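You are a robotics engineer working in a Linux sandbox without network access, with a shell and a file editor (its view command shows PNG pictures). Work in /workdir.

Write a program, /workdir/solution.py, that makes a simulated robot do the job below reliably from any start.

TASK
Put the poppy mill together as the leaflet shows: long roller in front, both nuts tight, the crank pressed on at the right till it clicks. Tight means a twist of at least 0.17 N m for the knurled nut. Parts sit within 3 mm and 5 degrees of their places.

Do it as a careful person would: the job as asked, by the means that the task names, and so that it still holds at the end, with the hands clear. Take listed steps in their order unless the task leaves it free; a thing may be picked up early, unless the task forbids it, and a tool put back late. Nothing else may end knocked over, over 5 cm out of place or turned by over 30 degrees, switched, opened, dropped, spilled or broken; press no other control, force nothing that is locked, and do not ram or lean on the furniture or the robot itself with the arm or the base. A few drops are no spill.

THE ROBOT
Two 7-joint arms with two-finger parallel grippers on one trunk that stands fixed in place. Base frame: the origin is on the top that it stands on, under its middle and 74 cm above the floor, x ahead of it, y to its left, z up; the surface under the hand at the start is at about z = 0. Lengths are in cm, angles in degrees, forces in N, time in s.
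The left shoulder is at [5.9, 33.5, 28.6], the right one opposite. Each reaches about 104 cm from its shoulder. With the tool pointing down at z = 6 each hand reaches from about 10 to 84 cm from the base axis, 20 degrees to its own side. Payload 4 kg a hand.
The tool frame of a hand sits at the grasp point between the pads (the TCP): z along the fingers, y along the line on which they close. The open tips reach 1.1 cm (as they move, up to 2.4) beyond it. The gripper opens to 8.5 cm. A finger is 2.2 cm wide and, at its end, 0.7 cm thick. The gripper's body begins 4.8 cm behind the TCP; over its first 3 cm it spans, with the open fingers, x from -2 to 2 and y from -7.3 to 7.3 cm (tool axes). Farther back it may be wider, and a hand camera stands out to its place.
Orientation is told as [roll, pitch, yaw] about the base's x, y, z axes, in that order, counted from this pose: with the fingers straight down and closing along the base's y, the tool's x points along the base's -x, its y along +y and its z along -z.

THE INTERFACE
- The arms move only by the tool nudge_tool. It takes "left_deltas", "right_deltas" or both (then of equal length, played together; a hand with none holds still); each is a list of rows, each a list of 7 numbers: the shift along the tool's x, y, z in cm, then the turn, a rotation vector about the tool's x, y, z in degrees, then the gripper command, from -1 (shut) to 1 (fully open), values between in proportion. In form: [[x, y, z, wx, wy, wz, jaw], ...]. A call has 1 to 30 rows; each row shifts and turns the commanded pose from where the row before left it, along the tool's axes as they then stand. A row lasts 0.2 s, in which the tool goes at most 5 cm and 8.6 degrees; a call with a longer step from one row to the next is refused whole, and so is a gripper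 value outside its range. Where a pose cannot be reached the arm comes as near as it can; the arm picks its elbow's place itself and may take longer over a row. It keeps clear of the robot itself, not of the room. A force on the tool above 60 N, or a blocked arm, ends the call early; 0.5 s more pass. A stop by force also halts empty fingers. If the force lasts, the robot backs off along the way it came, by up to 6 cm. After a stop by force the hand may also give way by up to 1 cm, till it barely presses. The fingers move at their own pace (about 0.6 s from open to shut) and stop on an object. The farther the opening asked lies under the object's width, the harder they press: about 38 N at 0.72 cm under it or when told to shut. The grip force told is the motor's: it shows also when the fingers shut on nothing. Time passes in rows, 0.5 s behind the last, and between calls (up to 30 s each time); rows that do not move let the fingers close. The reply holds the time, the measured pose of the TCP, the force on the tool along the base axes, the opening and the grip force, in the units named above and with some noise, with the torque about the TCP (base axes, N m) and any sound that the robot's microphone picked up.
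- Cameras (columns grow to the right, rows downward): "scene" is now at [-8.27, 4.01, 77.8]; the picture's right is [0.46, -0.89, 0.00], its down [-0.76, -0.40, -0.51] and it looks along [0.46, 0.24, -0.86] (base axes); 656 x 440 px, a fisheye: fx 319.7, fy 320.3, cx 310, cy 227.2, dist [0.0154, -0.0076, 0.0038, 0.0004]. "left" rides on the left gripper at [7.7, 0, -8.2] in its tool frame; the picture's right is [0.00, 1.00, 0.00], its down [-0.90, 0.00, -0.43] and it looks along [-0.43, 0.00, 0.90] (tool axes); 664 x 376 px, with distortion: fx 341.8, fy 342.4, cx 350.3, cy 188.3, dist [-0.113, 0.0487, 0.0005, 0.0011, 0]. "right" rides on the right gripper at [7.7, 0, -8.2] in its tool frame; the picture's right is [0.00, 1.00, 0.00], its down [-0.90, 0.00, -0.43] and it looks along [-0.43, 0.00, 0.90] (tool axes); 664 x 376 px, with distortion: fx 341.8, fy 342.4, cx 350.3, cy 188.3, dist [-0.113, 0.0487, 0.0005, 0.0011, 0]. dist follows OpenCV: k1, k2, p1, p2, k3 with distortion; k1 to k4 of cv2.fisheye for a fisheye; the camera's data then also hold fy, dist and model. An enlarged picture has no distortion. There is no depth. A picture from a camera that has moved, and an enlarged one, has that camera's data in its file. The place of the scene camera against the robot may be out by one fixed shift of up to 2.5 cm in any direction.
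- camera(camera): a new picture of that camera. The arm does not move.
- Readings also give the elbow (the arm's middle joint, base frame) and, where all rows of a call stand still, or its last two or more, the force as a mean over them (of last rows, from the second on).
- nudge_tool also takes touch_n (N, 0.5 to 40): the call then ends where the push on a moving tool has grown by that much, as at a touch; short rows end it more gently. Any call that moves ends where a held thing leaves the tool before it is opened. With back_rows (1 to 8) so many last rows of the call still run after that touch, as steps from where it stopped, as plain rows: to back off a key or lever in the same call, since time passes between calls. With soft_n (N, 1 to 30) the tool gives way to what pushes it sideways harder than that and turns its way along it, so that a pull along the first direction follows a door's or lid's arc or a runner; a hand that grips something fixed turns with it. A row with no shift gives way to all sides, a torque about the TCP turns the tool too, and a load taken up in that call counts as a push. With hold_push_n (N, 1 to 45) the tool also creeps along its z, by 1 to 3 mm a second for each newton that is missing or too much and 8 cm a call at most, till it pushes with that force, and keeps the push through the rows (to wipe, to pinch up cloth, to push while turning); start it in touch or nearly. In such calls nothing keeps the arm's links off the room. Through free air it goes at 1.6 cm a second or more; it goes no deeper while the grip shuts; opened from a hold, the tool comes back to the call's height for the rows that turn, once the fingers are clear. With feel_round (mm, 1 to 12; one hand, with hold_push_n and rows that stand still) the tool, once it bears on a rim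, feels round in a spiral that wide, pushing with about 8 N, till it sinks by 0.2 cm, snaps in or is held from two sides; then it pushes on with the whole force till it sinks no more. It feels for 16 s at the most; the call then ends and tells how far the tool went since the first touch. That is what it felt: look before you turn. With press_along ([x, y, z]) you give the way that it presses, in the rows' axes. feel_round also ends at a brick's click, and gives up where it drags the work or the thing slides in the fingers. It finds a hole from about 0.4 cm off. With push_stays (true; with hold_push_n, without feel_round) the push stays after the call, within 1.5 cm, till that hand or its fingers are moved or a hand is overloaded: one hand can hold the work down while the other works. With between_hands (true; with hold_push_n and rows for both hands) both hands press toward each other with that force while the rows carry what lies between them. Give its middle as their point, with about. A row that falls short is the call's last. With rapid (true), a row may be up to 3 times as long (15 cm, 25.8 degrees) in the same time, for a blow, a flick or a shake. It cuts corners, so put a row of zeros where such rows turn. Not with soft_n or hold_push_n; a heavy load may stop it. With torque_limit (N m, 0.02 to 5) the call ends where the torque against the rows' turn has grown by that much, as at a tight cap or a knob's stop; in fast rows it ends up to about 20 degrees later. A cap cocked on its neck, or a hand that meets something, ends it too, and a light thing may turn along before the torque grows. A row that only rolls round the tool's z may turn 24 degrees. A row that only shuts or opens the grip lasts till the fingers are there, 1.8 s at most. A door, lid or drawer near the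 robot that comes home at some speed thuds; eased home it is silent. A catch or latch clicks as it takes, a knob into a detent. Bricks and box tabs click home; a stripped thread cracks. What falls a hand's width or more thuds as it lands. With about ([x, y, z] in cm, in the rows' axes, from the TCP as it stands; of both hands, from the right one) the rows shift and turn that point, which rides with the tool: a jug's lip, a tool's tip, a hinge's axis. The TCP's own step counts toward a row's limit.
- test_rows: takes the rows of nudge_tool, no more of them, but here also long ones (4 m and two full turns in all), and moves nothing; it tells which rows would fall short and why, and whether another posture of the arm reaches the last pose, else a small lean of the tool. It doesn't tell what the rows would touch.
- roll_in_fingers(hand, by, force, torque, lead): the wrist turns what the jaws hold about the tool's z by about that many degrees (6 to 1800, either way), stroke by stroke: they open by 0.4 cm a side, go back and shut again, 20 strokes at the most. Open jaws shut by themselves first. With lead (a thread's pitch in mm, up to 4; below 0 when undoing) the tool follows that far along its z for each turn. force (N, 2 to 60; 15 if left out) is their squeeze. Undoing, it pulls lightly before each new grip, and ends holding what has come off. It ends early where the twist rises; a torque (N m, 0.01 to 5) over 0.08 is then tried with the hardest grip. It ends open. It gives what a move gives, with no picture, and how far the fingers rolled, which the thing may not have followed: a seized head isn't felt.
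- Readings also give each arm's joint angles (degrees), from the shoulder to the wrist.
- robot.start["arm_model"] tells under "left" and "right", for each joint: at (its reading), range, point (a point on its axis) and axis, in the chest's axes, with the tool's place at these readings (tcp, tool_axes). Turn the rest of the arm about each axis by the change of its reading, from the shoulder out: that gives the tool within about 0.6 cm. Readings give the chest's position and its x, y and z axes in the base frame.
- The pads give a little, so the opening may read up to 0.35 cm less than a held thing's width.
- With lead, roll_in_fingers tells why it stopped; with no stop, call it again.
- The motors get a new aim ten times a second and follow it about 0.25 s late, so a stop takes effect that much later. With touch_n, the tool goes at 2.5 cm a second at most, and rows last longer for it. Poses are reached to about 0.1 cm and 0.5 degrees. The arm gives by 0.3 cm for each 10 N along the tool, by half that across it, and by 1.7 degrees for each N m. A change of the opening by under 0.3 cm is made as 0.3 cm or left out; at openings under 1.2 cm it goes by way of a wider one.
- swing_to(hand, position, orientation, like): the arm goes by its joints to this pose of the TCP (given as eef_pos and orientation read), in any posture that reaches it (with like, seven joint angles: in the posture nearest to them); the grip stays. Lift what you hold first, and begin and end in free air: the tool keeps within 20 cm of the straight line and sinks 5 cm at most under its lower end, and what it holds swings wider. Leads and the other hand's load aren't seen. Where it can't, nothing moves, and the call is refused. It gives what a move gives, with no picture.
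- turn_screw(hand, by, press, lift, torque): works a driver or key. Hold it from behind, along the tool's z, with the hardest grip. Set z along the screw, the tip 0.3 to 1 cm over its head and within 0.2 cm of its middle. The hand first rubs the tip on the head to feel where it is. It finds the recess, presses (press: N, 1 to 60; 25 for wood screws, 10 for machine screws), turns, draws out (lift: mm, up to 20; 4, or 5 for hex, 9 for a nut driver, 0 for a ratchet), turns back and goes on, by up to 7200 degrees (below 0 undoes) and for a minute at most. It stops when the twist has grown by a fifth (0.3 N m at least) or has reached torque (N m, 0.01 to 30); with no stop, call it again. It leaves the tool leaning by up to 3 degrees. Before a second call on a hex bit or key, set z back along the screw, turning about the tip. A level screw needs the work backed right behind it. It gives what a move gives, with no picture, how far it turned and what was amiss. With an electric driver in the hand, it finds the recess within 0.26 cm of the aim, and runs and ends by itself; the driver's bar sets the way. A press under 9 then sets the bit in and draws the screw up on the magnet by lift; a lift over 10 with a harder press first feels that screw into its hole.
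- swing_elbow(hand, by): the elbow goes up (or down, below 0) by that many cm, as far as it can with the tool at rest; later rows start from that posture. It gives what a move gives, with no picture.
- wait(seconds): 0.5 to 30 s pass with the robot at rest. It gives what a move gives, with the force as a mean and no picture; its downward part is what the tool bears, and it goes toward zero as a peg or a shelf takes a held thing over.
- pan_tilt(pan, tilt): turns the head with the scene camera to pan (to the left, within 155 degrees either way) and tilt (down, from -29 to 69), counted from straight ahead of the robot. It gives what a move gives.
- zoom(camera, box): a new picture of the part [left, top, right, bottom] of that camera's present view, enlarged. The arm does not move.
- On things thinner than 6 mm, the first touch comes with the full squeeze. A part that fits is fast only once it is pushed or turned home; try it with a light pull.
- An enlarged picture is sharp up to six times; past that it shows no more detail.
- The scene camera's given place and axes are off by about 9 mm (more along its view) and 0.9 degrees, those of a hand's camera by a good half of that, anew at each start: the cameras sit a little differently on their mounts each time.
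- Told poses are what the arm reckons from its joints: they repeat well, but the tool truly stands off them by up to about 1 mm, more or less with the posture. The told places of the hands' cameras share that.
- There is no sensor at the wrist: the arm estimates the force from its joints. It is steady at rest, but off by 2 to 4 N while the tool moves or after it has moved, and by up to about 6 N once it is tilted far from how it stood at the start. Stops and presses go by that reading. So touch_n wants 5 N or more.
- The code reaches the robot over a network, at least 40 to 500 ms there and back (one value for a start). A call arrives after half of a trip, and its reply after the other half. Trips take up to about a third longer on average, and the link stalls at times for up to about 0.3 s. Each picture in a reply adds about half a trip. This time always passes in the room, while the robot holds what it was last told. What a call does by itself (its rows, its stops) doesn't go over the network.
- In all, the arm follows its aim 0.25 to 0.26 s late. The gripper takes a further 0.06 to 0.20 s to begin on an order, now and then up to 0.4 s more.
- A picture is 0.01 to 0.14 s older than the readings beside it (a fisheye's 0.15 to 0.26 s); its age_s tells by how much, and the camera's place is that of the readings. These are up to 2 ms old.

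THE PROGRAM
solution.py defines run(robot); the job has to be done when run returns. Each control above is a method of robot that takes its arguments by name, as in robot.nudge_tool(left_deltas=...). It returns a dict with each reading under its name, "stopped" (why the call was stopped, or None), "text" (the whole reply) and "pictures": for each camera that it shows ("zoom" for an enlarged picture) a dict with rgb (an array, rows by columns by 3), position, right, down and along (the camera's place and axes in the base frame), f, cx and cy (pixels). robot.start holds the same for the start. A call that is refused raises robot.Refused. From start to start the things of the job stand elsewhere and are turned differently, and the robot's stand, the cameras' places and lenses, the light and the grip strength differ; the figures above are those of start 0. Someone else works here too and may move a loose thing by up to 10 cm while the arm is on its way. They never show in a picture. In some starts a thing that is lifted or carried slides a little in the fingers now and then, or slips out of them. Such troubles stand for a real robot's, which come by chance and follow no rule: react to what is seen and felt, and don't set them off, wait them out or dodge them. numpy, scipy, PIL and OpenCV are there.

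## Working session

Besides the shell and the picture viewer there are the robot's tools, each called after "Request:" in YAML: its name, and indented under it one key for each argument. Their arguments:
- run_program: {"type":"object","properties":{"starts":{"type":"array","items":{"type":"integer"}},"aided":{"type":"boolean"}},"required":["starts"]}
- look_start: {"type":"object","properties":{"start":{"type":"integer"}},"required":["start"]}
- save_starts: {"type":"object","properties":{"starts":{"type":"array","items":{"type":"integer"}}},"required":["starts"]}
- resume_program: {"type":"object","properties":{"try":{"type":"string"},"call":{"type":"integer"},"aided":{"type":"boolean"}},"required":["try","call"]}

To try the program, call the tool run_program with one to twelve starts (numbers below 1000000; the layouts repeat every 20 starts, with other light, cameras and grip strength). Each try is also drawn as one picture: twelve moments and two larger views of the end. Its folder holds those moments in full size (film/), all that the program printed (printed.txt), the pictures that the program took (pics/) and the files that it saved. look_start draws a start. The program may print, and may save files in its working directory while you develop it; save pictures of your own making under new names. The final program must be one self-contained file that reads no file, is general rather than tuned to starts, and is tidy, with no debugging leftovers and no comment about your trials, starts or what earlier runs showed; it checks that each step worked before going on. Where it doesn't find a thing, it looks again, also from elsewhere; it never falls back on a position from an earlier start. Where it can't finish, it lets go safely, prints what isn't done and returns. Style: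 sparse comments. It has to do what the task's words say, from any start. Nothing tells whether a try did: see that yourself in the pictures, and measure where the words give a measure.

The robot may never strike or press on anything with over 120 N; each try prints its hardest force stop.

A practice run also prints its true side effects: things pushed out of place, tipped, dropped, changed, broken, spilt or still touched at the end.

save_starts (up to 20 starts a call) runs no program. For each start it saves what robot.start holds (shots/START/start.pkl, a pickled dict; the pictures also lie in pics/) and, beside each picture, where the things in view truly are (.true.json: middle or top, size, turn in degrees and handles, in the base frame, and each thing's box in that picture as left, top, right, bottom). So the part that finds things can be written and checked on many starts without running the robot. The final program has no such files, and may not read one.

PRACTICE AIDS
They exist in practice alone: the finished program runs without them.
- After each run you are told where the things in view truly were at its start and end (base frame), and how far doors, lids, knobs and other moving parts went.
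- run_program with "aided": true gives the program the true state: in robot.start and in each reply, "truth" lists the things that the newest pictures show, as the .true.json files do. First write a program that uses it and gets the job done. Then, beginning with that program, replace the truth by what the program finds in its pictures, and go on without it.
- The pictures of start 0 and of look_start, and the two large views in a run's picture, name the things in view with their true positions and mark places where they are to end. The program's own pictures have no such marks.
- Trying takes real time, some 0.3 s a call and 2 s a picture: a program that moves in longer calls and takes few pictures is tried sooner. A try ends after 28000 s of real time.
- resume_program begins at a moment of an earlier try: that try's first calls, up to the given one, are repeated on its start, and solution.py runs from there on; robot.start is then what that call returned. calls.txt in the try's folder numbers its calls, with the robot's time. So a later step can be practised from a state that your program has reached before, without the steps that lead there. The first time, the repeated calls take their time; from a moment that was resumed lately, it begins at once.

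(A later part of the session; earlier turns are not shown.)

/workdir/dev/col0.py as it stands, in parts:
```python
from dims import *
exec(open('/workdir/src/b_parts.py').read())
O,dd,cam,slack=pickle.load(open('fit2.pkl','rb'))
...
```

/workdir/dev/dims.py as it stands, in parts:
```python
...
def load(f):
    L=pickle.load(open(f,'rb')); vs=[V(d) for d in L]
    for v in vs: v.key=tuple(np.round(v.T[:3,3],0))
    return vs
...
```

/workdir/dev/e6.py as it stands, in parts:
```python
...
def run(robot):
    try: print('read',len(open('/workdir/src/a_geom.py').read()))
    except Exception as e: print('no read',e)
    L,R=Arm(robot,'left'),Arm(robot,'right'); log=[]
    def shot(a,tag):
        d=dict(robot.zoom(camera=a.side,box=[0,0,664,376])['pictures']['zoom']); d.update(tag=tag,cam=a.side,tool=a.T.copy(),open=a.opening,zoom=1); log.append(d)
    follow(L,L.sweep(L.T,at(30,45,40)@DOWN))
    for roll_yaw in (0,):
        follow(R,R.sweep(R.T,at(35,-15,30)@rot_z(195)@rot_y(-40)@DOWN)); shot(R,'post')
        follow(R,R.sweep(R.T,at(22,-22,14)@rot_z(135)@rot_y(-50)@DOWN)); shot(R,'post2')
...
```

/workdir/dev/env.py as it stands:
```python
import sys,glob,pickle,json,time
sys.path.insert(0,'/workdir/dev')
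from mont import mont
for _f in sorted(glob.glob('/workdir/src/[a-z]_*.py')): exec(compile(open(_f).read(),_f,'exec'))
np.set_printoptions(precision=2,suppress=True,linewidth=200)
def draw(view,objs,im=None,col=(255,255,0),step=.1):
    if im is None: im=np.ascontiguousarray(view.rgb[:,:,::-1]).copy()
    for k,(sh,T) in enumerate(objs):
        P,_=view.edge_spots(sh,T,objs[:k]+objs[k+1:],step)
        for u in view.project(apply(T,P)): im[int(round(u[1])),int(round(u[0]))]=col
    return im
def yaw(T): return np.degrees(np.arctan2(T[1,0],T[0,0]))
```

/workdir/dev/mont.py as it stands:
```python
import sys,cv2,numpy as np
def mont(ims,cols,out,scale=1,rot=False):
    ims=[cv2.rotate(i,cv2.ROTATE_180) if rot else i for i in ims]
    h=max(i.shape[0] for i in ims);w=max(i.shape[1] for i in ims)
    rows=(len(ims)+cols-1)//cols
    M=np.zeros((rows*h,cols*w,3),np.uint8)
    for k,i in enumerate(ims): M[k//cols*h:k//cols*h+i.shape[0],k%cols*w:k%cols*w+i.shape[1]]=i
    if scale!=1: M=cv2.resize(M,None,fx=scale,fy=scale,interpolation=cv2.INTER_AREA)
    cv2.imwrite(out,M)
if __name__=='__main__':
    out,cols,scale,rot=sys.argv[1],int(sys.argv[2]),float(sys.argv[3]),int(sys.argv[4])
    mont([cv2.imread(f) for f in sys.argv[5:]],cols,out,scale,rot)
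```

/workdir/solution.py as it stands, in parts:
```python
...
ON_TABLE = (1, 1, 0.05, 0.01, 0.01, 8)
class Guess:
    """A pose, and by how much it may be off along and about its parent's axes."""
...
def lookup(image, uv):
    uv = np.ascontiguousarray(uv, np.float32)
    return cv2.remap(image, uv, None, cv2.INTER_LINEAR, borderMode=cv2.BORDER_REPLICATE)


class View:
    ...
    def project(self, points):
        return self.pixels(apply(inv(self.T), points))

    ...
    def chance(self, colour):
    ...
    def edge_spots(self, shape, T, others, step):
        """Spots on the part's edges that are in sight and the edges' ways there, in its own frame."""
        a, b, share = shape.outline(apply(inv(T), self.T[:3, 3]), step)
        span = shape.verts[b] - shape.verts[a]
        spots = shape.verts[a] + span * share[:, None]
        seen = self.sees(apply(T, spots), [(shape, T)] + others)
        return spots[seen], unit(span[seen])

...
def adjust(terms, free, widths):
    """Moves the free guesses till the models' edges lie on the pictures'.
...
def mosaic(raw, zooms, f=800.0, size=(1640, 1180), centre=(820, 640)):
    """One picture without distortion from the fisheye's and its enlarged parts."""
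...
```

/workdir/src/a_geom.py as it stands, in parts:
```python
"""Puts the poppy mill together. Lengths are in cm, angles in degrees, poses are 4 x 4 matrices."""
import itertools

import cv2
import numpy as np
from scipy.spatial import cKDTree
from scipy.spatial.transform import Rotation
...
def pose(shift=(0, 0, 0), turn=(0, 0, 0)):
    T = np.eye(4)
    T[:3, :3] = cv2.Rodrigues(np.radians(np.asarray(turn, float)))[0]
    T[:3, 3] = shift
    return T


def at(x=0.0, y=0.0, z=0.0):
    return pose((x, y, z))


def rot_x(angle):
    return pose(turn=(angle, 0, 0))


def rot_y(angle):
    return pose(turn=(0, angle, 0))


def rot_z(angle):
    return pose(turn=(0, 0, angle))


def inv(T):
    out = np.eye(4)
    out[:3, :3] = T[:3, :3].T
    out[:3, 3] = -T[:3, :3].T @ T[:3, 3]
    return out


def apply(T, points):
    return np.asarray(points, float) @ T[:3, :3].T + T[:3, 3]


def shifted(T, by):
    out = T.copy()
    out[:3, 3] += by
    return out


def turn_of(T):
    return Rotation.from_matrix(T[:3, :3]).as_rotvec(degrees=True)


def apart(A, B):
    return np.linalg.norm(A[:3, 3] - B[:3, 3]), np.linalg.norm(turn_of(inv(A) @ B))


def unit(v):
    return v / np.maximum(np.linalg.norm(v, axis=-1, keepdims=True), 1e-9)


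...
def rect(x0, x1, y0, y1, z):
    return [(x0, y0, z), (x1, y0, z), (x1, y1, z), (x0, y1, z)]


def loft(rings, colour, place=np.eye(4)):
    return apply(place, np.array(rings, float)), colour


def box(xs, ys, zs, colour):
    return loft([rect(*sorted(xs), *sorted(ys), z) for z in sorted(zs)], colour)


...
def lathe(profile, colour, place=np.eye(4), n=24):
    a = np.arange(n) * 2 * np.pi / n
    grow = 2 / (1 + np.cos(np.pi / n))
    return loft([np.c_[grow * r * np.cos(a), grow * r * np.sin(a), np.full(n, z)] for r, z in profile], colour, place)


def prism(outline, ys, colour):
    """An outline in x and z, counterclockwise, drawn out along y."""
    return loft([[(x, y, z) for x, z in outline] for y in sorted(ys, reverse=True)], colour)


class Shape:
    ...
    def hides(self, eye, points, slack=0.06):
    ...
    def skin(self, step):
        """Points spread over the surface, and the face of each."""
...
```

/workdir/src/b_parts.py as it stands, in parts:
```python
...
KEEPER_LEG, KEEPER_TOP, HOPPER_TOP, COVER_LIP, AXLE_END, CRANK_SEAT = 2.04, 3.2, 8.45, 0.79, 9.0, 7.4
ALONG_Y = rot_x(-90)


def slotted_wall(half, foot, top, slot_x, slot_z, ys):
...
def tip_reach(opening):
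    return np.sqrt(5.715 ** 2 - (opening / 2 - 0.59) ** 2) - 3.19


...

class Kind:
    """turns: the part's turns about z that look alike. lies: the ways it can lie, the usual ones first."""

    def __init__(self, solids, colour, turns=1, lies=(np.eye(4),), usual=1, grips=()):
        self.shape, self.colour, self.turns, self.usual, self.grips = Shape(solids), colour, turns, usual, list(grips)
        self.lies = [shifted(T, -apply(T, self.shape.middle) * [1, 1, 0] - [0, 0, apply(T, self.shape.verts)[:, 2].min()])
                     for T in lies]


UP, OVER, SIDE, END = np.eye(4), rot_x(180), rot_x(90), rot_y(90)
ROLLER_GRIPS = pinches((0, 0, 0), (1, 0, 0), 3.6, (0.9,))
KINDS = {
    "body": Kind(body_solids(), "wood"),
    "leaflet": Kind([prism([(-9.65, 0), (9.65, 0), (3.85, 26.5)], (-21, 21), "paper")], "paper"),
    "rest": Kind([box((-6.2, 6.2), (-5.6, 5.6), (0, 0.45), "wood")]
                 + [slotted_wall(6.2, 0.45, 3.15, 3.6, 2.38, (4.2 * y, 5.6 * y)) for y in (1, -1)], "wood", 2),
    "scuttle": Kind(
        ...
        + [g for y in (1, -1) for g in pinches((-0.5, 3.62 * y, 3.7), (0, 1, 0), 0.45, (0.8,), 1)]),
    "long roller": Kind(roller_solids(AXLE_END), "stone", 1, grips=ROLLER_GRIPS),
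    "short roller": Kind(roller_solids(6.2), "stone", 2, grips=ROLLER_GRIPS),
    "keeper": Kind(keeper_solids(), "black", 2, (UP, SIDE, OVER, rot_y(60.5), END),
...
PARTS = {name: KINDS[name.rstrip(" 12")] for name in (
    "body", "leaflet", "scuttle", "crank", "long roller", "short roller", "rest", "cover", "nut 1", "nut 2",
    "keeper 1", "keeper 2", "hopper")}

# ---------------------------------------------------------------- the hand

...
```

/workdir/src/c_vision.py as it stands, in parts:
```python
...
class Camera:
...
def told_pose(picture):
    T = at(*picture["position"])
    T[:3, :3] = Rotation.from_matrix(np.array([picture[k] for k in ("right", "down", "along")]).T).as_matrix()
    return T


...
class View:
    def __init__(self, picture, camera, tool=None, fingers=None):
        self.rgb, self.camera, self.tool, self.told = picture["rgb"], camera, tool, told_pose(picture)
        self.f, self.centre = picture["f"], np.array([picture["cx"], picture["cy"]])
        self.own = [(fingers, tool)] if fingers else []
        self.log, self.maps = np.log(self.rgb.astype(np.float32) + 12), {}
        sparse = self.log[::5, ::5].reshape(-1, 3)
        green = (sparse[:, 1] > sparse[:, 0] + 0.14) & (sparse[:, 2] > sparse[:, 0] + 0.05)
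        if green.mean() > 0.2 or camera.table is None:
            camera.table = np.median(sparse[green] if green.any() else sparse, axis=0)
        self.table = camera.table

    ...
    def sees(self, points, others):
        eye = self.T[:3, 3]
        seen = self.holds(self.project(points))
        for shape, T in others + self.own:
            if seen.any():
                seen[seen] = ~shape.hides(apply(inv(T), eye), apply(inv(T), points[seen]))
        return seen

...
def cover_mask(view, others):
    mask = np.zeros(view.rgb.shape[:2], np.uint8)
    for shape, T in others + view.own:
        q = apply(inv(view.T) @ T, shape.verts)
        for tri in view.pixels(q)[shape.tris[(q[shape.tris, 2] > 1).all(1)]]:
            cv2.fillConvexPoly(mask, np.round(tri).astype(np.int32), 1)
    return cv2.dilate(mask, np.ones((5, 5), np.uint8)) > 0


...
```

View /tmp/m.png

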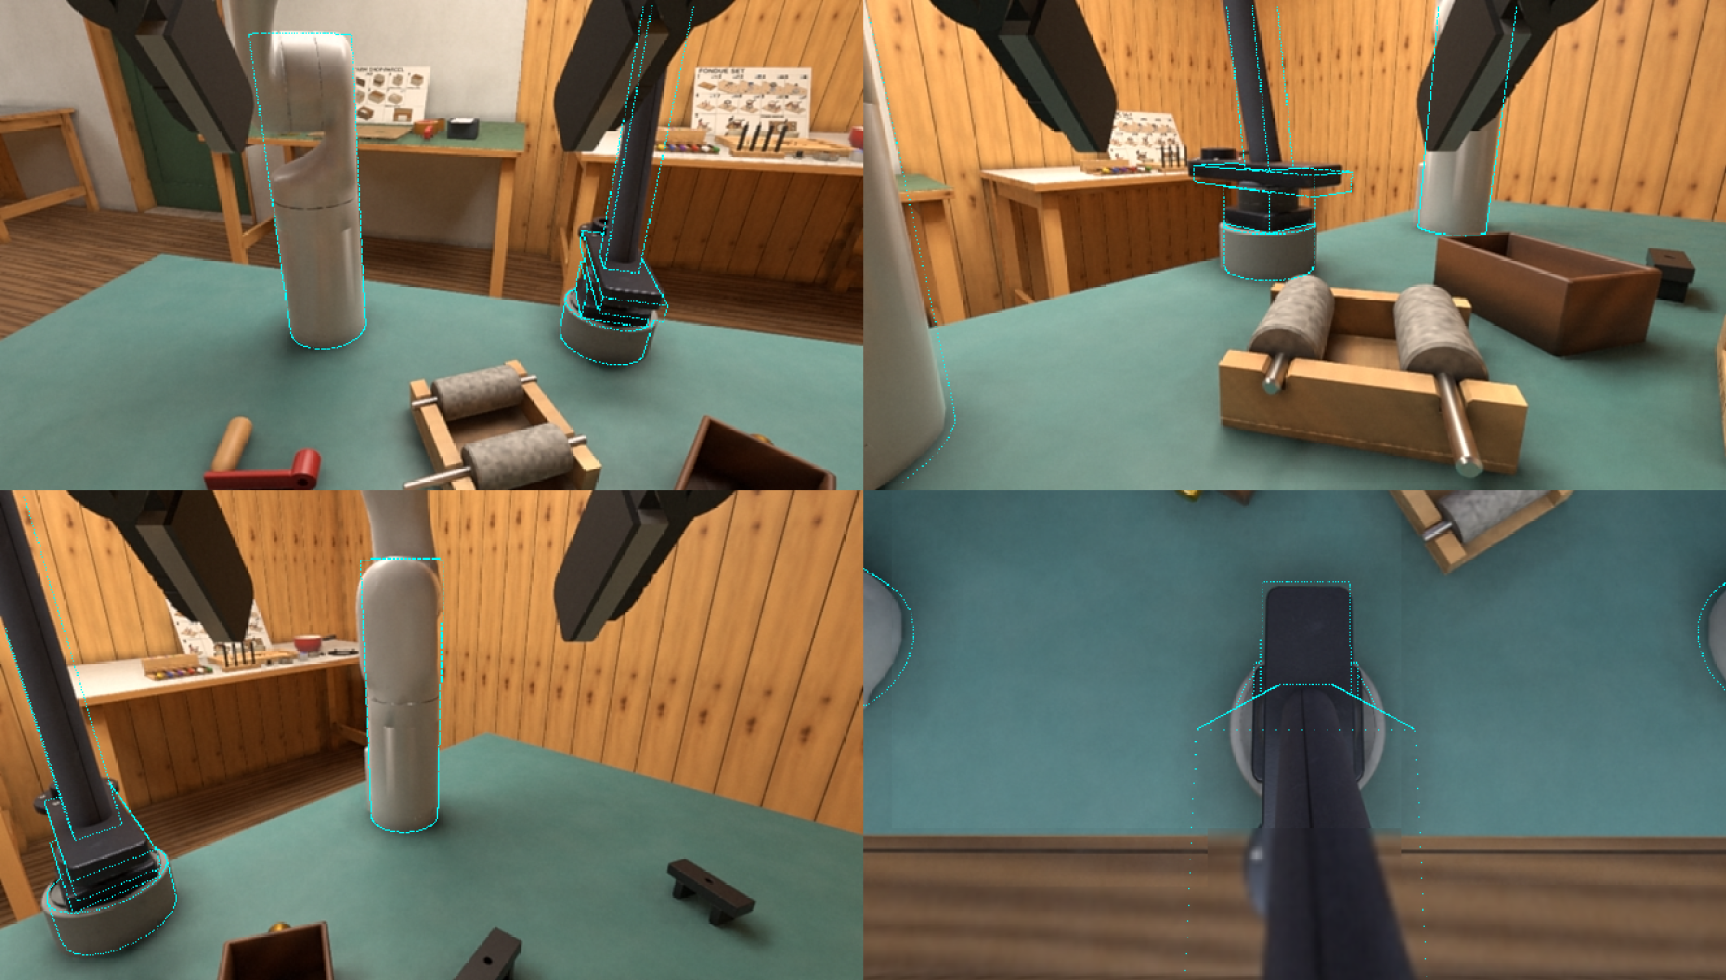

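```bash
cd /workdir; python3 - <<'E'
import re
s=open('src/a_geom.py').read()
s=s.replace("import itertools\n","import functools\nimport itertools\n")
s+='''
    @functools.cached_property
    def cloud(self):
        step = max(0.5, self.radius / 20)
        ends = self.verts[self.edges[self.sharp, :2]]
        rims = [np.linspace(a, b, int(np.linalg.norm(b - a) / (0.6 * step)) + 1, endpoint=False) for a, b in ends]
        return np.vstack([self.skin(step)[0], self.verts] + rims)
'''
open('src/a_geom.py','w').write(s)

s=open('src/b_parts.py').read()
a=s.index('class Kind:'); b=s.index('UP, OVER')
s=s[:a]+'''class Kind:
    """turns: how many turns about z look alike. lies: the ways it can lie on the table, the usual ones first."""

    def __init__(self, solids, colour, turns=1, lies=(np.eye(4),), usual=1, grips=(), perch=None):
        self.shape, self.colour, self.turns, self.usual, self.grips = Shape(solids), colour, turns, usual, list(grips)
        self.lies = [shifted(T, -apply(T, self.shape.middle) * [1, 1, 0] - Z * apply(T, self.shape.verts)[:, 2].min())
                     for T in lies]
        self.alike = [rot_z(360 * k / turns) for k in range(turns)]
        if perch:
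            self.lies.insert(0, at(z=perch))
            self.alike = [rot_y(angle) @ T for angle in range(0, 360, 15) for T in self.alike]


'''+s[b:]
s=s.replace('"stone", 1, grips=ROLLER_GRIPS)','"stone", 1, grips=ROLLER_GRIPS, perch=2.78)').replace('"stone", 2, grips=ROLLER_GRIPS)','"stone", 2, grips=ROLLER_GRIPS, perch=2.78)')
a=s.index('# ---------------------------------------------------------------- the hand')
s=s[:a]+'''# ---------------------------------------------------------------- the robot's shape

UPPER_ARM, FOREARM, WRIST = 42.08, 31.43, 30.95
POST = [lathe([(4.7, 0), (4.7, 4.6)], "black"), box((-3.5, 3.5), (-3.5, 3.5), (4.6, 9), "black"),
        box((-9, 7.6), (-2.9, 2.9), (9, 10.9), "black"),
        loft([rect(-2.8, 1.2, -2, 2, 10.9), rect(-12, -8, -2, 2, 45)], "black")]
COLUMN = [(4.7, 0), (4.7, 20), (6.5, 24), (6.5, 35)]
UPPER_ARM_SHAPE = Shape([lathe([(7, 0), (6.5, UPPER_ARM + 5)], "paper", n=12)])
FOREARM_SHAPE = Shape([lathe([(6, 0), (5, FOREARM + 4)], "paper", n=12)])


def pad_shapes(opening):
    """The pads, and a sleeve over the part of them that the knuckles may hide."""
    tip, y = tip_reach(opening), opening / 2
    outline = [(-1.1, tip - 3.74), (1.1, tip - 3.74), (1.1, tip - 0.44), (0.97, tip - 0.13), (0.66, tip),
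               (-0.66, tip), (-0.97, tip - 0.13), (-1.1, tip - 0.44)]
    pads = [prism(outline, (s * (y + a), s * (y + b)), "black") for s in (1, -1) for a, b in ((0, 0.153), (0.153, 0.667))]
    sleeves = [box((-1.3, 1.05), (s * (y - 0.1), s * (y + 0.8)), (tip - 4, tip - 2.5), "black") for s in (1, -1)]
    return Shape(pads), Shape(sleeves)


def hand_boxes(opening):
    """Rows of x, y and z limits in the tool's frame, for the half with y above 0; the finger comes first."""
    tip, y = tip_reach(opening), opening / 2
    return np.array([
        (-0.8, 0.8, y, y + 0.7, tip - 0.3, tip), (-1.1, 1.1, y, y + 0.7, tip - 3.75, tip - 0.25),
        (-0.75, 0.75, y + 0.7, y + 1.35, tip - 3.4, tip - 0.6), (-1.4, 1.4, y + 0.2, y + 1.5, tip - 5.2, tip - 3.3),
        (-1.4, 1.4, y + 1.5, y + 3.2, tip - 5.4, tip - 3.8), (-2, 2, 0.3, max(y + 3.2, 5.3), -6, tip - 5.2),
        (-2, 2, 0, 7.3, -8.5, -4.8), (-3.8, 3.8, 0, 3.8, -22, -8.5), (-6.1, -3.7, 0, 1.9, -11.6, -7.4),
        (3.7, 9.8, 0, 1.5, -12.5, -7.6), (3.7, 8.2, 0, 4.7, -16.6, -13.4), (-4.5, 4.5, 0, 4.5, -34, -22)])


@functools.lru_cache(64)
def hand_shape(opening, boxes=None):
    return Shape([box(b[0:2], s * b[2:4], b[4:6], "black") for b in hand_boxes(opening)[:boxes] for s in (1, -1)])
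'''
s=s.replace("ALONG_Y = rot_x(-90)\n","ALONG_Y = rot_x(-90)\nZ = np.array([0.0, 0.0, 1.0])\n")
open('src/b_parts.py','w').write(s)

s=open('src/c_vision.py').read()
s=s.replace("tool=None, fingers=None):","tool=None):").replace("        self.own = [(fingers, tool)] if fingers else []\n","").replace("others + self.own","others").replace("others + view.own","others")
open('src/c_vision.py','w').write(s)
E
cat > src/d_arm.py <<'E'


# ---------------------------------------------------------------- the arms

DOWN = rot_y(180)
SHUT = 0.0


class Trouble(Exception):
    """A step didn't go as it should."""


def dot(a, b):
    return np.sum(a * b, -1)


def angle_about(axis, a, b):
    return np.degrees(np.arctan2(dot(np.cross(a, b), axis), dot(a, b)))


def tilt_of(T):
    return np.degrees(np.arccos(np.clip(-T[..., 2, 2], -1, 1)))


def pointing(start, end):
    return pose(start, Rotation.align_vectors(end - start, Z)[0].as_rotvec(degrees=True))


def line(A, B, step=2.0, turn=6.0):
    """Poses on the straight way from A to B, without A."""
    distance, angle = apart(A, B)
    n = int(max(distance / step, angle / turn)) + 1
    shift, spin = (B[:3, 3] - A[:3, 3]) / n, turn_of(inv(A) @ B) / n
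    return [shifted(A @ pose(turn=spin * k), shift * k) for k in range(1, n + 1)]


class Arm:
    def __init__(self, robot, side):
        self.robot, self.side = robot, side
        joints = robot.start["arm_model"][side]["point"]
        self.shoulder = np.array([joints[0][0], joints[0][1], joints[1][2]]) + robot.start["chest position"]
        self.read(robot.start)
        self.asked, self.held, self.hold, self.parked = self.opening, None, None, False
        self.camera = Camera(side, [0.5] * 3 + [0.5] * 3)
        self.lens = robot.start["pictures"][side]
        self.mount = inv(self.T) @ told_pose(self.lens)

    def read(self, reply):
        value = {key: np.array(reply[f"{self.side}_{key}"], float)
                 for key in ("eef_pos", "orientation", "opening", "ft_force", "elbow")}
        self.T = at(*value["eef_pos"])
        self.T[:3, :3] = Rotation.from_euler("xyz", value["orientation"], degrees=True).as_matrix() @ DOWN[:3, :3]
        self.opening, self.force, self.elbow = float(value["opening"]), value["ft_force"], value["elbow"]
        return reply

    def links(self, wrist, tool):
        """With the elbow up: its place, the wrist's axis, and how far the joints are from their limits."""
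        span = wrist - self.shoulder
        reach, out = np.linalg.norm(span, axis=-1), unit(span)
        across = unit(np.cross(Z, out))
        foot = ((UPPER_ARM ** 2 - FOREARM ** 2 + reach ** 2) / (2 * reach))[..., None]
        elbow = self.shoulder + out * foot + np.cross(out, across) * np.sqrt(np.maximum(UPPER_ARM ** 2 - foot ** 2, 0))
        fore = unit(wrist - elbow)
        hinge = unit(np.cross(fore, tool))
        bend = np.degrees(np.arccos(np.clip(dot(fore, tool), -1, 1)))
        play = [3 * (reach - 25.5), 4 * (72.5 - reach), 3 * (np.hypot(span[..., 0], span[..., 1]) - 15),
                114 - bend, bend - 8, 150 - np.abs(angle_about(fore, across, hinge))]
        return elbow, hinge, np.min(play, axis=0)

    def posture(self, T):
        """Elbow, wrist, the hand's roll and the play left to the joints' limits, for one pose or many."""
        tool = T[..., :3, 2]
        wrist = T[..., :3, 3] - WRIST * tool
        elbow, hinge, play = self.links(wrist, tool)
        roll = angle_about(tool, hinge, T[..., :3, 1]) % 360
        return elbow, wrist, roll, np.minimum(play, 160 - np.abs(roll - 180))

    def settings(self, T):
        """The wrist's bearing, distance and height from the shoulder, the tool's direction, the hand's roll."""
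        _, wrist, roll, _ = self.posture(T)
        x, y, _ = wrist - self.shoulder
        return np.r_[np.arctan2(y, x), np.hypot(x, y), wrist[2], T[:3, 2], roll]

    def pose_for(self, settings):
        s = np.asarray(settings, float)
        wrist = np.stack([self.shoulder[0] + s[..., 1] * np.cos(s[..., 0]),
                          self.shoulder[1] + s[..., 1] * np.sin(s[..., 0]), s[..., 2]], -1)
        tool, roll = unit(s[..., 3:6]), np.radians(s[..., 6:])
        hinge = self.links(wrist, tool)[1]
        y = hinge * np.cos(roll) + np.cross(tool, hinge) * np.sin(roll)
        T = np.zeros(s.shape[:-1] + (4, 4))
        T[..., :3, :] = np.stack([np.cross(y, tool), y, tool, wrist + WRIST * tool], -1)
        T[..., 3, 3] = 1
        return T

    def sweep(self, A, B, step=3.5, turn=7.5):
        """Poses from A to B round the shoulder, so that the last joint keeps off its stop."""
        a, b = self.settings(A), self.settings(B)
        fine = self.pose_for(np.linspace(a, b, 100))
        moved = np.linalg.norm(np.diff(fine[:, :3, 3], axis=0), axis=1)
        turned = np.degrees(np.arccos(np.clip((np.sum(fine[:-1, :3, :3] * fine[1:, :3, :3], (1, 2)) - 1) / 2, -1, 1)))
        effort = np.r_[0, np.cumsum(np.maximum(moved / step, turned / turn) + 1e-9)]
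        marks = np.linspace(0, effort[-1], int(effort[-1]) + 2)[1:]
        return list(self.pose_for(a + np.interp(marks, effort, np.linspace(0, 1, 100))[:, None] * (b - a)))

    def solids(self):
        wrist = self.T[:3, 3] - WRIST * self.T[:3, 2]
        return [(UPPER_ARM_SHAPE, pointing(self.shoulder, self.elbow)), (FOREARM_SHAPE, pointing(self.elbow, wrist)),
                (hand_shape(round(self.opening, 1)), self.T)]

    def rows(self, path):
        jaw = float(np.clip(self.asked / 4.26 - 1, -1, 1))
        steps = [inv(A) @ B for A, B in zip([self.T] + path, path)]
        return [[*map(float, D[:3, 3]), *map(float, turn_of(D)), jaw] for D in steps]

    def can_follow(self, path):
        keep = np.unique(np.linspace(-1, len(path) - 1, 30).astype(int)[1:].clip(0))
        try:
            reply = self.robot.test_rows(**{f"{self.side}_deltas": self.rows([path[k] for k in keep])})
        except self.robot.Refused:
            return False
        return not any("fall short" in key for key in reply)

    def nudge(self, path, **options):
        self.parked = False
        return self.read(self.robot.nudge_tool(**{f"{self.side}_deltas": self.rows(path)}, **options))

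    def follow(self, path):
        for part in np.array_split(np.arange(len(path)), len(path) // 30 + 1):
            reply = self.nudge([path[k] for k in part])
            distance, angle = apart(self.T, path[part[-1]])
            if reply["stopped"] or distance > 1 or angle > 4:
                raise Trouble(f"the {self.side} arm was held up: {reply['stopped'] or 'out of reach'}")

    def go(self, T, step=2.0):
        self.follow(line(self.T, T, step))

    def feel(self, T, force=8.0, step=0.4):
        """Goes toward T till it touches something; tells how far short of T it stopped."""
        distance = apart(self.T, T)[0]
        way = unit(T[:3, 3] - self.T[:3, 3])
        self.nudge(line(self.T, T, max(step, distance / 29)), touch_n=force)
        return float(way @ (T[:3, 3] - self.T[:3, 3]))

    def set_jaws(self, opening):
        self.asked = opening
        self.nudge([self.T])

    def picture(self, points=None):
        """An enlarged picture that takes in the points, or else all that the hand's camera sees."""
        lens = self.lens
        size = np.array(lens["rgb"].shape[1::-1])
        low, high = np.zeros(2), size
        if points is not None:
            q = apply(inv(self.T @ self.mount @ self.camera.fix.T), points)
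            rays = np.c_[np.clip(q[:, :2] / np.maximum(q[:, 2:], 1), -1.2, 1.2), np.ones(len(q))]
            matrix = np.array([[lens["f"], 0, lens["cx"]], [0, lens["fy"], lens["cy"]], [0, 0, 1]])
            uv = cv2.projectPoints(rays, np.zeros(3), np.zeros(3), matrix, np.array(lens["dist"], float))[0][:, 0]
            uv = np.clip(uv, 0, size)
            half = size * np.clip(np.max(np.ptp(uv, axis=0) / size), 0.25, 1) / 2
            middle = np.clip((uv.min(0) + uv.max(0)) / 2, half, size - half)
            low, high = middle - half, middle + half
        shot = self.robot.zoom(camera=self.side, box=[int(round(v)) for v in (*low, *high)])["pictures"]["zoom"]
        self.T = told_pose(shot) @ inv(self.mount)
        return View(shot, self.camera, self.T)


# ---------------------------------------------------------------- keeping clear

FAR = 3.0


def box_gap(points, boxes):
    q = np.c_[points[:, 0], np.abs(points[:, 1]), points[:, 2]]
    low, high = boxes[:, ::2], boxes[:, 1::2]
    q = q[np.all((q > low.min(0) - FAR) & (q < high.max(0) + FAR), axis=1)][:, None].astype(np.float32)
    if not len(q):
        return FAR
    out = np.maximum(np.maximum(low.astype(np.float32) - q, q - high.astype(np.float32)), 0)
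    return min(FAR, float(np.sqrt(np.min(np.einsum("ijk,ijk->ij", out, out)))))


class Room:
    """Things, and planes such as the table and the wall, that an arm has to keep clear of."""

    def __init__(self, things, planes):
        self.points = np.vstack([apply(T, shape.cloud) for shape, T in things] + [[0, 0, -99]])
        self.tree, self.planes = cKDTree(self.points), np.array(planes, float).reshape(-1, 4)

    def plane_gap(self, points):
        return np.min(points @ self.planes[:, :3].T + self.planes[:, 3], initial=99)

    def gap(self, points, radius=0.0):
        points = np.reshape(points, (-1, 3))
        near = self.tree.query(points, distance_upper_bound=FAR + radius)[0].min()
        return min(FAR, near - radius, self.plane_gap(points) - radius)

    def hand_gap(self, T, opening):
        corners = apply(T, hand_shape(round(opening, 1)).verts)
        return min(self.plane_gap(corners), box_gap(apply(inv(T), self.points), hand_boxes(opening)))

    def arm_gap(self, arm, T):
        elbow, wrist, _, _ = arm.posture(T)
        joints = np.vstack([np.linspace(elbow, wrist, 7), wrist + 6 * T[:3, 2]])
        return self.gap(joints, 6.0)

    def whole_gap(self, arm, T):
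        gaps = [self.hand_gap(T, max(arm.opening, arm.asked)), self.arm_gap(arm, T)]
        if arm.held:
            gaps.append(self.gap(apply(T @ arm.hold, PARTS[arm.held].shape.cloud[::3])))
        return min(gaps)


def detours(arm, A, B):
    """Ways from A to B as lists of legs, the plain ones first."""
    yield [arm.sweep(A, B)]
    ends = []
    for back, height in itertools.product((0, 8), range(12, 50, 6)):
        a, b = (shifted(T, Z * max(0, height - T[2, 3])) for T in (A @ at(z=-back), B @ at(z=-back)))
        ends.append((a, b))
        yield [line(A, a, 3), arm.sweep(a, b), line(b, B, 3)]
    random = np.random.default_rng(1)
    for _ in range(80):
        a, b = (ends[random.integers(len(ends))][k] if random.random() < 0.7 else T for k, T in enumerate((A, B)))
        mean = (arm.settings(a) + arm.settings(b)) / 2
        via = arm.pose_for([mean[0] + random.normal(0, 0.4), random.uniform(32, 58), random.uniform(45, 72),
                            *random.normal(-Z, 0.2), np.clip(mean[6] + random.normal(0, 40), 40, 320)])
        yield [line(A, a, 3), arm.sweep(a, via), arm.sweep(via, b), line(b, B, 3)]


def route(arm, goal, room):
    ends = [(T, 0.7 * room.whole_gap(arm, T), min(0, arm.posture(T)[3] - 1)) for T in (arm.T, goal)]
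    for legs in detours(arm, arm.T, goal):
        legs = [leg for leg, A in zip(legs, [arm.T] + [leg[-1] for leg in legs]) if max(apart(A, leg[-1])) > 0.01]
        path = sum(legs, [])
        if not path:
            return []
        if arm.posture(np.array(path))[3].min() < min(play for _, _, play in ends):
            continue
        needs = [min([2.2] + [gap + 0.15 * np.linalg.norm(T[:3, 3] - E[:3, 3]) for E, gap, _ in ends]) for T in path]
        order = sorted(range(len(path)), key=lambda k: k * 0.618 % 1)
        if all(room.whole_gap(arm, path[k]) >= needs[k] for k in order) and arm.can_follow(path):
            return legs
    return None
E
python3 - <<'E'
exec(open('/workdir/dev/env.py').read())
for n,k in KINDS.items(): print(n,len(k.shape.cloud),len(k.grips),len(k.alike))
for s in range(100,120):
    L=pickle.load(open(glob.glob(f'/workdir/runs/0*_start{s}/log.pkl')[0],'rb')); st=L[0]['start']
    print(s,st['left_eef_pos'],st['left_joint angles'],st['right_eef_pos'],st['right_joint angles'])
E
```

```text
body 6971 0 1
leaflet 2450 0 1
rest 3183 0 2
scuttle 3004 240 1
long roller 940 48 24
short roller 912 48 48
keeper 756 192 2
nut 525 1152 24
crank 897 288 1
hopper 4002 144 2
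cover 2294 1152 2
100 [41.13, 20.49, 32.21] [-5.7, 11.2, -30.7, 93.0, 5.8, 77.4, 154.3] [36.52, -8.94, 40.63] [35.9, 10.3, -2.8, 76.8, 0.5, 92.9, 141.4]
101 [40.9, 21.03, 36.02] [-9.4, 10.0, -34.2, 87.5, 5.7, 84.2, 155.2] [34.95, -13.91, 39.22] [10.7, 5.5, -25.2, 85.6, 2.4, 89.4, 144.2]
102 [35.51, 12.34, 40.73] [11.7, 7.8, -27.4, 80.6, 3.6, 92.5, 141.3] [43.51, -14.9, 32.11] [-4.1, 19.6, -41.9, 85.4, 13.1, 80.0, 141.6]
103 [36.19, 10.27, 34.74] [19.5, 10.3, -21.2, 88.4, 3.7, 82.0, 139.2] [39.75, -23.16, 37.28] [-43.2, 25.7, -89.7, 87.4, 25.8, 92.1, 134.6]
104 [47.3, 26.78, 30.63] [-36.5, 33.6, -76.0, 86.9, 32.6, 84.9, 139.9] [35.9, -11.14, 40.27] [23.4, 8.3, -15.1, 80.2, 2.1, 91.7, 141.7]
105 [41.71, 19.39, 30.33] [-25.3, 21.5, -63.9, 93.6, 19.7, 77.3, 138.6] [36.74, -8.12, 38.85] [37.2, 11.1, -2.1, 79.0, 0.4, 89.8, 140.8]
106 [45.93, 3.41, 39.33] [33.6, 26.2, -5.3, 56.8, 2.4, 97.0, 141.9] [36.57, -27.99, 33.87] [114.7, -29.9, 71.4, 102.2, 28.5, 88.6, 133.3]
107 [47.71, 26.01, 34.11] [-29.3, 25.5, -60.8, 80.8, 22.2, 86.4, 149.5] [34.86, -14.09, 39.04] [9.9, 5.4, -25.8, 86.1, 2.3, 89.0, 144.4]
108 [34.63, 14.76, 39.26] [11.2, 4.3, -23.0, 86.8, 1.7, 89.1, 145.7] [42.01, -18.73, 31.7] [-18.0, 17.9, -52.9, 90.9, 14.5, 78.4, 143.6]
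109 [54.34, -2.8, 31.32] [37.5, 43.1, 3.3, 41.3, -2.2, 95.5, 144.6] [46.98, -50.4, 35.25] [9.5, 22.1, 50.1, 77.4, -16.8, 88.1, -140.9]
110 [44.91, 9.86, 32.22] [14.1, 21.8, -24.9, 78.7, 9.1, 81.4, 141.3] [31.71, -20.19, 39.22] [42.6, -4.2, 15.0, 94.8, 1.1, 89.3, 152.3]
111 [36.5, 9.12, 39.48] [31.2, 10.3, -8.3, 79.0, 1.5, 90.8, 140.6] [34.31, -15.44, 39.73] [13.5, 3.3, -19.4, 86.8, 1.1, 90.1, 147.1]
112 [43.69, 14.2, 32.28] [-3.2, 20.5, -42.5, 84.2, 13.8, 80.7, 140.3] [41.4, -19.94, 36.34] [-30.2, 21.3, -72.2, 85.0, 20.3, 88.3, 138.6]
113 [34.16, 15.78, 41.03] [13.5, 2.9, -18.8, 84.8, 0.9, 92.5, 147.7] [35.76, -11.7, 37.02] [15.5, 8.4, -23.5, 86.5, 3.3, 85.8, 140.9]
114 [34.07, 15.97, 39.95] [13.3, 2.5, -18.6, 87.2, 0.8, 90.4, 148.0] [41.84, -19.04, 31.25] [-18.8, 17.7, -53.1, 91.9, 14.4, 77.6, 143.9]
115 [37.87, 26.21, 34.49] [-55.1, 15.3, -83.0, 95.8, 15.4, 82.6, 150.2] [36.37, -9.36, 37.64] [21.0, 10.9, -20.9, 82.4, 3.8, 87.5, 138.3]
116 [46.68, 40.62, 33.79] [13.7, 14.9, 32.5, 85.4, -7.9, 81.9, -161.1] [37.37, -3.96, 35.65] [41.5, 15.8, -1.4, 78.7, 0.3, 85.5, 137.0]
117 [46.38, 28.44, 32.64] [135.6, -47.4, 76.7, 89.1, 46.9, 100.3, 125.9] [36.32, -9.86, 39.18] [23.4, 10.0, -17.2, 80.4, 2.9, 90.0, 139.7]
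118 [35.57, 12.26, 38.78] [16.9, 7.4, -21.0, 84.2, 2.7, 88.9, 142.2] [42.09, -18.64, 32.81] [-21.0, 19.2, -58.4, 89.0, 16.5, 80.9, 141.3]
119 [40.55, 21.73, 32.1] [-5.4, 9.4, -27.6, 94.8, 4.5, 76.7, 157.2] [36.52, -9.11, 34.62] [23.3, 11.4, -18.1, 87.1, 3.5, 82.0, 138.4]
```

```bash
cd /workdir; cat > src/e_bench.py <<'E'


# ---------------------------------------------------------------- knowing where things are

GRID = np.stack(np.meshgrid(np.arange(-10, 100, 2.0), np.arange(-74, 75, 2.0), [0.0]), -1).reshape(-1, 3)
TABLE = (0, 0, 1, 0)
SURE, HINT = 0.5, 0.15
FINE = (0.3, 0.15, 0.07, 0.04)


def around(name, T, margin):
    shape = PARTS[name].shape
    return (apply(T, shape.verts)[:, None] + margin * np.r_[np.eye(3), -np.eye(3)]).reshape(-1, 3)


def middle_of(name, T):
    return apply(T, PARTS[name].shape.middle)


class Bench:
    def __init__(self, robot):
        self.robot = robot
        self.arms = [Arm(robot, side) for side in ("left", "right")]
        self.head = Camera("scene", [1.5] * 3 + [0.7] * 3)
        self.trunk = Shape(POST + [lathe(COLUMN, "paper", at(*arm.shoulder[:2])) for arm in self.arms])
        self.places, self.hints, self.fitted, self.walls = {}, {}, [], []
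        self.outline, self.bare, self.seen = None, np.zeros(len(GRID), bool), np.zeros(len(GRID), bool)

    def things(self, *skip):
        return [(PARTS[n].shape, T) for n, T in self.places.items() if n not in skip] + [(self.trunk, np.eye(4))]

    def room(self, arm, *skip):
        others = [solid for other in self.arms if arm and other is not arm for solid in other.solids()]
        return Room(self.things(*skip) + others, [TABLE] + self.walls)

    def hiders(self, arm, *skip):
        held = [(PARTS[arm.held].shape, arm.T @ arm.hold)] if arm.held and arm.held not in skip else []
        return self.things(*skip) + held + [(hand_shape(round(arm.opening, 1), 6), arm.T)]

    def inside(self, points):
        """How far the points lie inside the table's edge."""
        return -np.max(points[:, :2] @ self.outline[:, :2].T + self.outline[:, 2], axis=1)

    # moving about

    def travel(self, arm, goal):
        legs = route(arm, goal, self.room(arm))
        for leg in legs or []:
            arm.follow(leg)
        return legs is not None

    def park(self, arm):
        outward, roll = np.sign(arm.shoulder[1]), np.clip(arm.posture(arm.T)[2], 70, 290)
        for bearing in (45, 25, 5, -15):
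            T = arm.pose_for([np.radians(outward * bearing), 28, 72, *-Z, roll])
            if arm.parked or self.inside(T[None, :3, 3])[0] > 14 and self.travel(arm, T):
                arm.parked = True
                return

    def reach(self, arm, goal):
        for other in self.arms:
            if other is not arm:
                self.park(other)
        return self.travel(arm, goal)

    def move(self, arm, goal):
        if not self.reach(arm, goal):
            raise Trouble(f"the {arm.side} arm finds no clear way")

    def rise(self, arm):
        """Lifts a hand out of the head's sight and rolls it away from its stop."""
        tool = arm.T[:3, 2]
        roll = angle_about(tool, np.cross(arm.T[:3, 3] - WRIST * tool - arm.elbow, tool), arm.T[:3, 1])
        bearing, distance = arm.settings(arm.T)[:2]
        path = line(arm.T, arm.pose_for([bearing, np.clip(distance, 26, 30), 78, *-Z, 70 if roll > 0 else 290]), 4)
        arm.asked = 8.5
        if arm.can_follow(path):
            arm.follow(path)

    def look_at(self, point, distance, arms, roll=None):
        """Brings a hand's camera to where it sees the point; tells which arm, if any."""
        options, room = [], self.room(None)
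        for arm, lean, yaw in itertools.product(arms, (0, 20, -20, 40, -40), range(0, 360, 15)):
            lens = rot_z(yaw) @ rot_y(lean) @ DOWN @ arm.mount
            lens[:3, 3] = point - distance * lens[:3, 2]
            T = lens @ inv(arm.mount)
            _, _, its_roll, play = arm.posture(T)
            turn = abs(its_roll - roll) / 30 if roll else abs(its_roll - arm.posture(arm.T)[2]) / 150
            if play > 5:
                options.append((abs(lean) / 20 + turn + 10 / play + apart(arm.T, T)[0] / 50, arm, T, lens[:3, 3]))
        tried = 0
        for _, arm, T, eye in sorted(options, key=lambda option: option[0]):
            near = point + 3 * unit(eye - point)
            blocked = any(shape.hides(apply(inv(P), eye), apply(inv(P), [near]))[0]
                          for shape, P in self.things() if np.linalg.norm(apply(P, shape.middle) - point) > 2)
            if not blocked and room.whole_gap(arm, T) > 2.5:
                if self.reach(arm, T):
                    return arm
                tried += 1
                if tried == 4:
                    break
        return None

    # finding things

    def head_view(self):
        raw = self.robot.camera(camera="scene")["pictures"]["scene"]
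        height, width = raw["rgb"].shape[:2]
        zooms = []
        for down, right in itertools.product((-0.3, 0.13), (-0.5, 0.5, 0)):
            middle = np.array([raw["cx"], raw["cy"]]) + raw["f"] * np.array([right * (0.83 + 0.4 * down), down])
            half = raw["f"] * (0.31 + 0.15 * down)
            corners = np.clip([*(middle - half), *(middle + half)], 0, [width, height] * 2)
            zooms.append(self.robot.zoom(camera="scene", box=[int(v) for v in corners])["pictures"]["zoom"])
        return View(mosaic(raw, zooms), self.head)

    def note_table(self, view, others):
        uv = view.project(GRID)
        green = lookup(cv2.erode(view.chance("table"), np.ones((7, 7))), uv[None])[0] > 0.6
        visible = view.sees(GRID + 0.5 * Z, others)
        self.bare[visible] = green[visible]
        self.seen |= visible
        if view.camera is self.head and (green & visible).sum() > 50:
            self.outline = ConvexHull(GRID[green & visible, :2]).equations

    def note_wall(self):
        """The wall stands at the table's edge behind the mill."""
        corners = cv2.boxPoints(cv2.minAreaRect(GRID[self.inside(GRID) > -0.1, :2].astype(np.float32)))
        middles = (corners + np.roll(corners, 1, axis=0)) / 2
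        normals = unit(middles - corners.mean(0))
        k = np.argmax(normals @ self.places["body"][:2, 0])
        self.walls = [(*-normals[k], 0, normals[k] @ middles[k])]

    def spot(self, view, name, others, every_lie=False, near=None, spread=ON_TABLE):
        """Looks all over a picture for a part that has no place yet."""
        def area(points):
            close = True if near is None else np.linalg.norm(points[:, :2] - near[:2], axis=1) < 14
            return close & (self.inside(points) > -1)

        kind = PARTS[name]
        score, T = find(view, kind, kind.lies if every_lie else kind.lies[:kind.usual], area, others, spread)
        if score > (SURE if name != "leaflet" else HINT):
            self.places[name] = T
        elif score > HINT and view.camera is self.head:
            self.hints[name] = middle_of(name, T)
        return name in self.places

    def survey(self):
        for arm in self.arms:
            self.rise(arm)
        for pan, tilt in ((0, 62), (35, 55), (-35, 55), (0, 45)):
            self.robot.pan_tilt(pan=pan, tilt=tilt)
            view, arms = self.head_view(), [solid for arm in self.arms for solid in arm.solids()]
            self.note_table(view, arms)
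            if self.outline is not None and self.spot(view, "body", self.things() + arms, spread=(1, 1, 1, 0.01, 0.01, 8)):
                break
        else:
            raise Trouble("the mill's body is nowhere to be seen")
        for name in list(PARTS)[1:]:
            self.spot(view, name, self.things() + arms, spread=(1, 1, 1, 0.01, 0.01, 8))
        self.note_wall()
        self.align_head(view, arms, self.calibrate_hands())
        self.hunt([name for name in PARTS if name not in self.places and name != "leaflet"])

    def calibrate_hands(self):
        """Finds the hands' cameras on their mounts from the body and the pads; tells where the body truly is."""
        shape, body = PARTS["body"].shape, None
        for arm in self.arms:
            terms, pad_terms = [], []
            rolls = (60, 120, 200, 280) if arm.posture(arm.T)[2] < 180 else (300, 240, 160, 80)
            for roll in rolls:
                known = self.places["body"] if body is None else body.T
                if not self.look_at(apply(known, (0, 0, 9)), 27, [arm], roll):
                    continue
                view, hiders = arm.picture(), self.hiders(arm, *self.places)
                if not terms:
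                    score, T = find(view, PARTS["body"], [np.eye(4)], lambda p: np.linalg.norm(p - known[:3, 3], axis=1) < 8,
                                    hiders, (1, 1, 1, 1, 1, 8))
                    if score < 0.4:
                        continue
                    guess = Guess(at(*T[:2, 3]) @ rot_z(turn_of(T)[2]), (1, 1, 0.05, 0.01, 0.01, 8))
                    guess.T = T
                pads, sleeves = pad_shapes(arm.opening)
                terms.append((view, shape, guess, False, hiders))
                pad_terms.append((view, pads, Guess(np.eye(4), np.ones(6)), True, [(sleeves, view.tool)]))
                adjust(terms, [guess, arm.camera.fix], (0.5, 0.25, 0.12))
            if len(terms) < 3:
                raise Trouble(f"the {arm.side} hand's camera doesn't get to see the mill")
            adjust(terms + pad_terms, [guess, arm.camera.fix], (0.1, 0.06, 0.04))
            if min(match(view, shape, guess.T, hiders)[0] for view, _, _, _, hiders in terms) < 0.45:
                raise Trouble(f"the {arm.side} hand's views of the mill don't agree")
            body = guess
        return at(*body.T[:2, 3]) @ rot_z(turn_of(body.T)[2])

    def align_head(self, view, arms, body):
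        """Corrects the head's camera, and what it has shown, by the body's true place."""
        change = body @ inv(self.places["body"])
        self.head.fix.T = inv(view.told) @ change @ view.T
        self.places = {name: change @ T for name, T in self.places.items()}
        guesses = {name: Guess(T, ON_TABLE) for name, T in self.places.items()}
        for name, guess in guesses.items():
            guess.prior[2, 3] -= min((guess.T[2, 3] - lie[2, 3] for lie in PARTS[name].lies[:PARTS[name].usual]
                                      if np.allclose(lie[2, :3], guess.T[2, :3], atol=0.1)), key=abs)
        terms = [(view, PARTS[n].shape, guess, False, self.things(n) + arms) for n, guess in guesses.items() if n != "leaflet"]
        adjust(terms, [term[2] for term in terms[1:]] + [self.head.fix], (0.3, 0.2, 0.12))
        self.places = {name: guess.prior if name == "leaflet" else guess.T for name, guess in guesses.items()}
        self.seen[:], self.bare[:] = False, False
        self.note_table(view, self.things() + arms)
        self.note_wall()

    def hunt(self, names, every_lie=False):
        """Looks with the hands' cameras where the head's can't see."""
        open_to_view = ~self.seen | ~self.bare
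        open_to_view &= (self.inside(GRID) > 2) & (GRID[:, 0] > 4)
        for shape, T in self.things():
            open_to_view &= cKDTree(apply(T, shape.cloud[shape.cloud[:, 2] < 27])[:, :2]).query(GRID[:, :2])[0] > 1.5
        worth = open_to_view * np.exp(-np.linalg.norm(GRID - self.places["body"][:3, 3], axis=1) / 25)
        groups = cKDTree(GRID).query_ball_point(GRID, 7)
        for _ in range(16):
            missing = [name for name in names if name not in self.places]
            hinted = [name for name in missing if name in self.hints]
            if not missing or not hinted and not worth.any():
                break
            best = np.argmax([worth[group].sum() * (worth[k] > 0) for k, group in enumerate(groups)])
            point = self.hints.pop(hinted[0]) if hinted else GRID[best] + Z
            worth[np.linalg.norm(GRID - point, axis=1) < 3] = 0
            arm = self.look_at(point, 30, self.arms)
            if not arm:
                worth[groups[best]] *= 0.2
                continue
            view = arm.picture()
            worth[view.sees(GRID + Z, self.hiders(arm))] *= 0.05
            self.note_table(view, self.hiders(arm))
            for name in missing:
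                self.spot(view, name, self.hiders(arm), every_lie)

    def find_again(self, name):
        self.places.pop(name, None)
        for arm in self.arms:
            self.park(arm)
        view, arms = self.head_view(), [solid for arm in self.arms for solid in arm.solids()]
        for other, T in list(self.places.items()):
            score, share = match(view, PARTS[other].shape, T, self.things(other) + arms)
            if other not in self.fitted + ["body", "leaflet"] and share > 0.6 and score < 0.3:
                del self.places[other]
        lost = [other for other in PARTS if other not in self.places and other != "leaflet"]
        for other in lost:
            self.spot(view, other, self.things() + arms, True)
        self.seen[:] = False
        self.note_table(view, self.things() + arms)
        self.hunt(lost, True)

    def inspect(self, arm, name):
        """Makes sure of a part's place from close by, and looks round it if it has gone."""
        T, shape, hiders = self.places[name], PARTS[name].shape, self.hiders(arm, name)
        view = arm.picture(around(name, T, 1.5))
        guess = Guess(T, (1, 1, 0.1, 0.3, 0.3, 8))
        adjust([(view, shape, guess, False, hiders)], [guess], (0.5,) + FINE)
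        score, share = match(view, shape, guess.T, hiders)
        if score > 0.62 and share > 0.3:
            self.places[name] = guess.T
            return
        del self.places[name]
        if not self.spot(arm.picture(), name, hiders, True, middle_of(name, T)):
            raise Trouble(f"the {name} isn't where it was")
E
sed -i 's/from scipy.spatial import cKDTree/from scipy.spatial import ConvexHull, cKDTree/' src/a_geom.py
cat > dev/hooks.py <<'E'


# ================= development hooks
import pickle, time, os
np.set_printoptions(precision=2, suppress=True, linewidth=200)
class Counting:
    def __init__(s, robot, n=0): s._r, s.n, s.start, s.Refused, s.clock = robot, n, robot.start, robot.Refused, 0; s.last=None
    def __getattr__(s, k):
        f = getattr(s._r, k)
        def call(**kw):
            s.n += 1
            r = f(**kw)
            s.clock = r.get('clock', s.clock); s.last = r
            if 'truth' in r: s.truth = r['truth']
            if k not in ('zoom', 'camera', 'test_rows'):
                LOG.append((s.n, k, {a: b for a, b in kw.items() if 'deltas' not in a}, r['text']))
                if r.get('stopped') or 'sound' in r['text'] or 'hear' in r['text']: say('   >', k, r.get('stopped'), [l for l in r['text'].split('\n') if 'sound' in l or 'hear' in l])
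            return r
        return call
LOG, VIEWS, ROBOT = [], [], [None]
def say(*a): print(f'[{ROBOT[0].n} {ROBOT[0].clock:.0f}s]', *a, flush=True)
def six(T): return np.r_[T[:3, 3], turn_of(T)]
def overlay(view, objs, hiders=()):
    im = np.ascontiguousarray(view.rgb[:, :, ::-1]).copy()
    for k, (sh, T) in enumerate(objs):
        P, _ = view.edge_spots(sh, T, list(hiders), sh.radius / 40)
        for u in view.project(apply(T, P)): im[int(round(u[1])), int(round(u[0]))] = (255, 255, 0)
    return im if view.tool is None else np.ascontiguousarray(im[::-1, ::-1])
_match = match
def match(view, shape, T, others):
    r = _match(view, shape, T, others)
    name = [n for n, k in KINDS.items() if k.shape is shape][0]
    import inspect as _i
    who = _i.stack()[1].function
    if who != 'find':
        say('  match', who, name, np.round(r, 2))
        if view.tool is not None:
            cv2.imwrite(f'o{ROBOT[0].n:03d}_{name.replace(" ", "_")}.jpg', overlay(view, [(shape, T)], others))
    return r
_find = find
def find(view, kind, lies, area, others, spread=ON_TABLE):
    r = _find(view, kind, lies, area, others, spread)
    name = [n for n, k in KINDS.items() if k is kind][0]
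    say('  find', view.camera.name, name, round(r[0], 2), None if r[1] is None else six(r[1]))
    if r[1] is not None and view.tool is not None: cv2.imwrite(f'o{ROBOT[0].n:03d}_find_{name.replace(" ", "_")}.jpg', overlay(view, [(kind.shape, r[1])], others))
    return r
_picture = Arm.picture
def picture(self, points=None):
    v = _picture(self, points)
    VIEWS.append(dict(n=ROBOT[0].n, rgb=v.rgb, f=v.f, centre=v.centre, told=v.told, tool=v.tool, fix=self.camera.fix.T.copy(), side=self.side, opening=self.opening, table=v.table, held=self.held, hold=self.hold, places=dict(JOB[0].places)))
    return v
Arm.picture = picture
JOB = [None]
def finish_logs():
    with open('log.txt', 'w') as f:
        for n, k, kw, t in LOG: f.write(f'--- {n} {k} {kw}\n{t}\n')
    for v in VIEWS: v['rgb'] = cv2.imencode('.png', v['rgb'])[1]
    pickle.dump(VIEWS, open('views.pkl', 'wb'))
E
cat > dev/e7.py <<'E'
def run(robot):
    ROBOT[0]=robot=Counting(robot)
    b=JOB[0]=Bench(robot)
    try:
        b.survey()
    finally: finish_logs()
    for a in b.arms: say(a.side,six(a.camera.fix.T),'elbow off',a.elbow-a.posture(a.T)[0])
    say('head',six(b.head.fix.T),'wall',np.array(b.walls))
    say('missing',[n for n in PARTS if n not in b.places])
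    pickle.dump(b.places,open('places.pkl','wb'))
E
cat src/*.py dev/hooks.py dev/e7.py > solution.py
```

```text
(no output)
```

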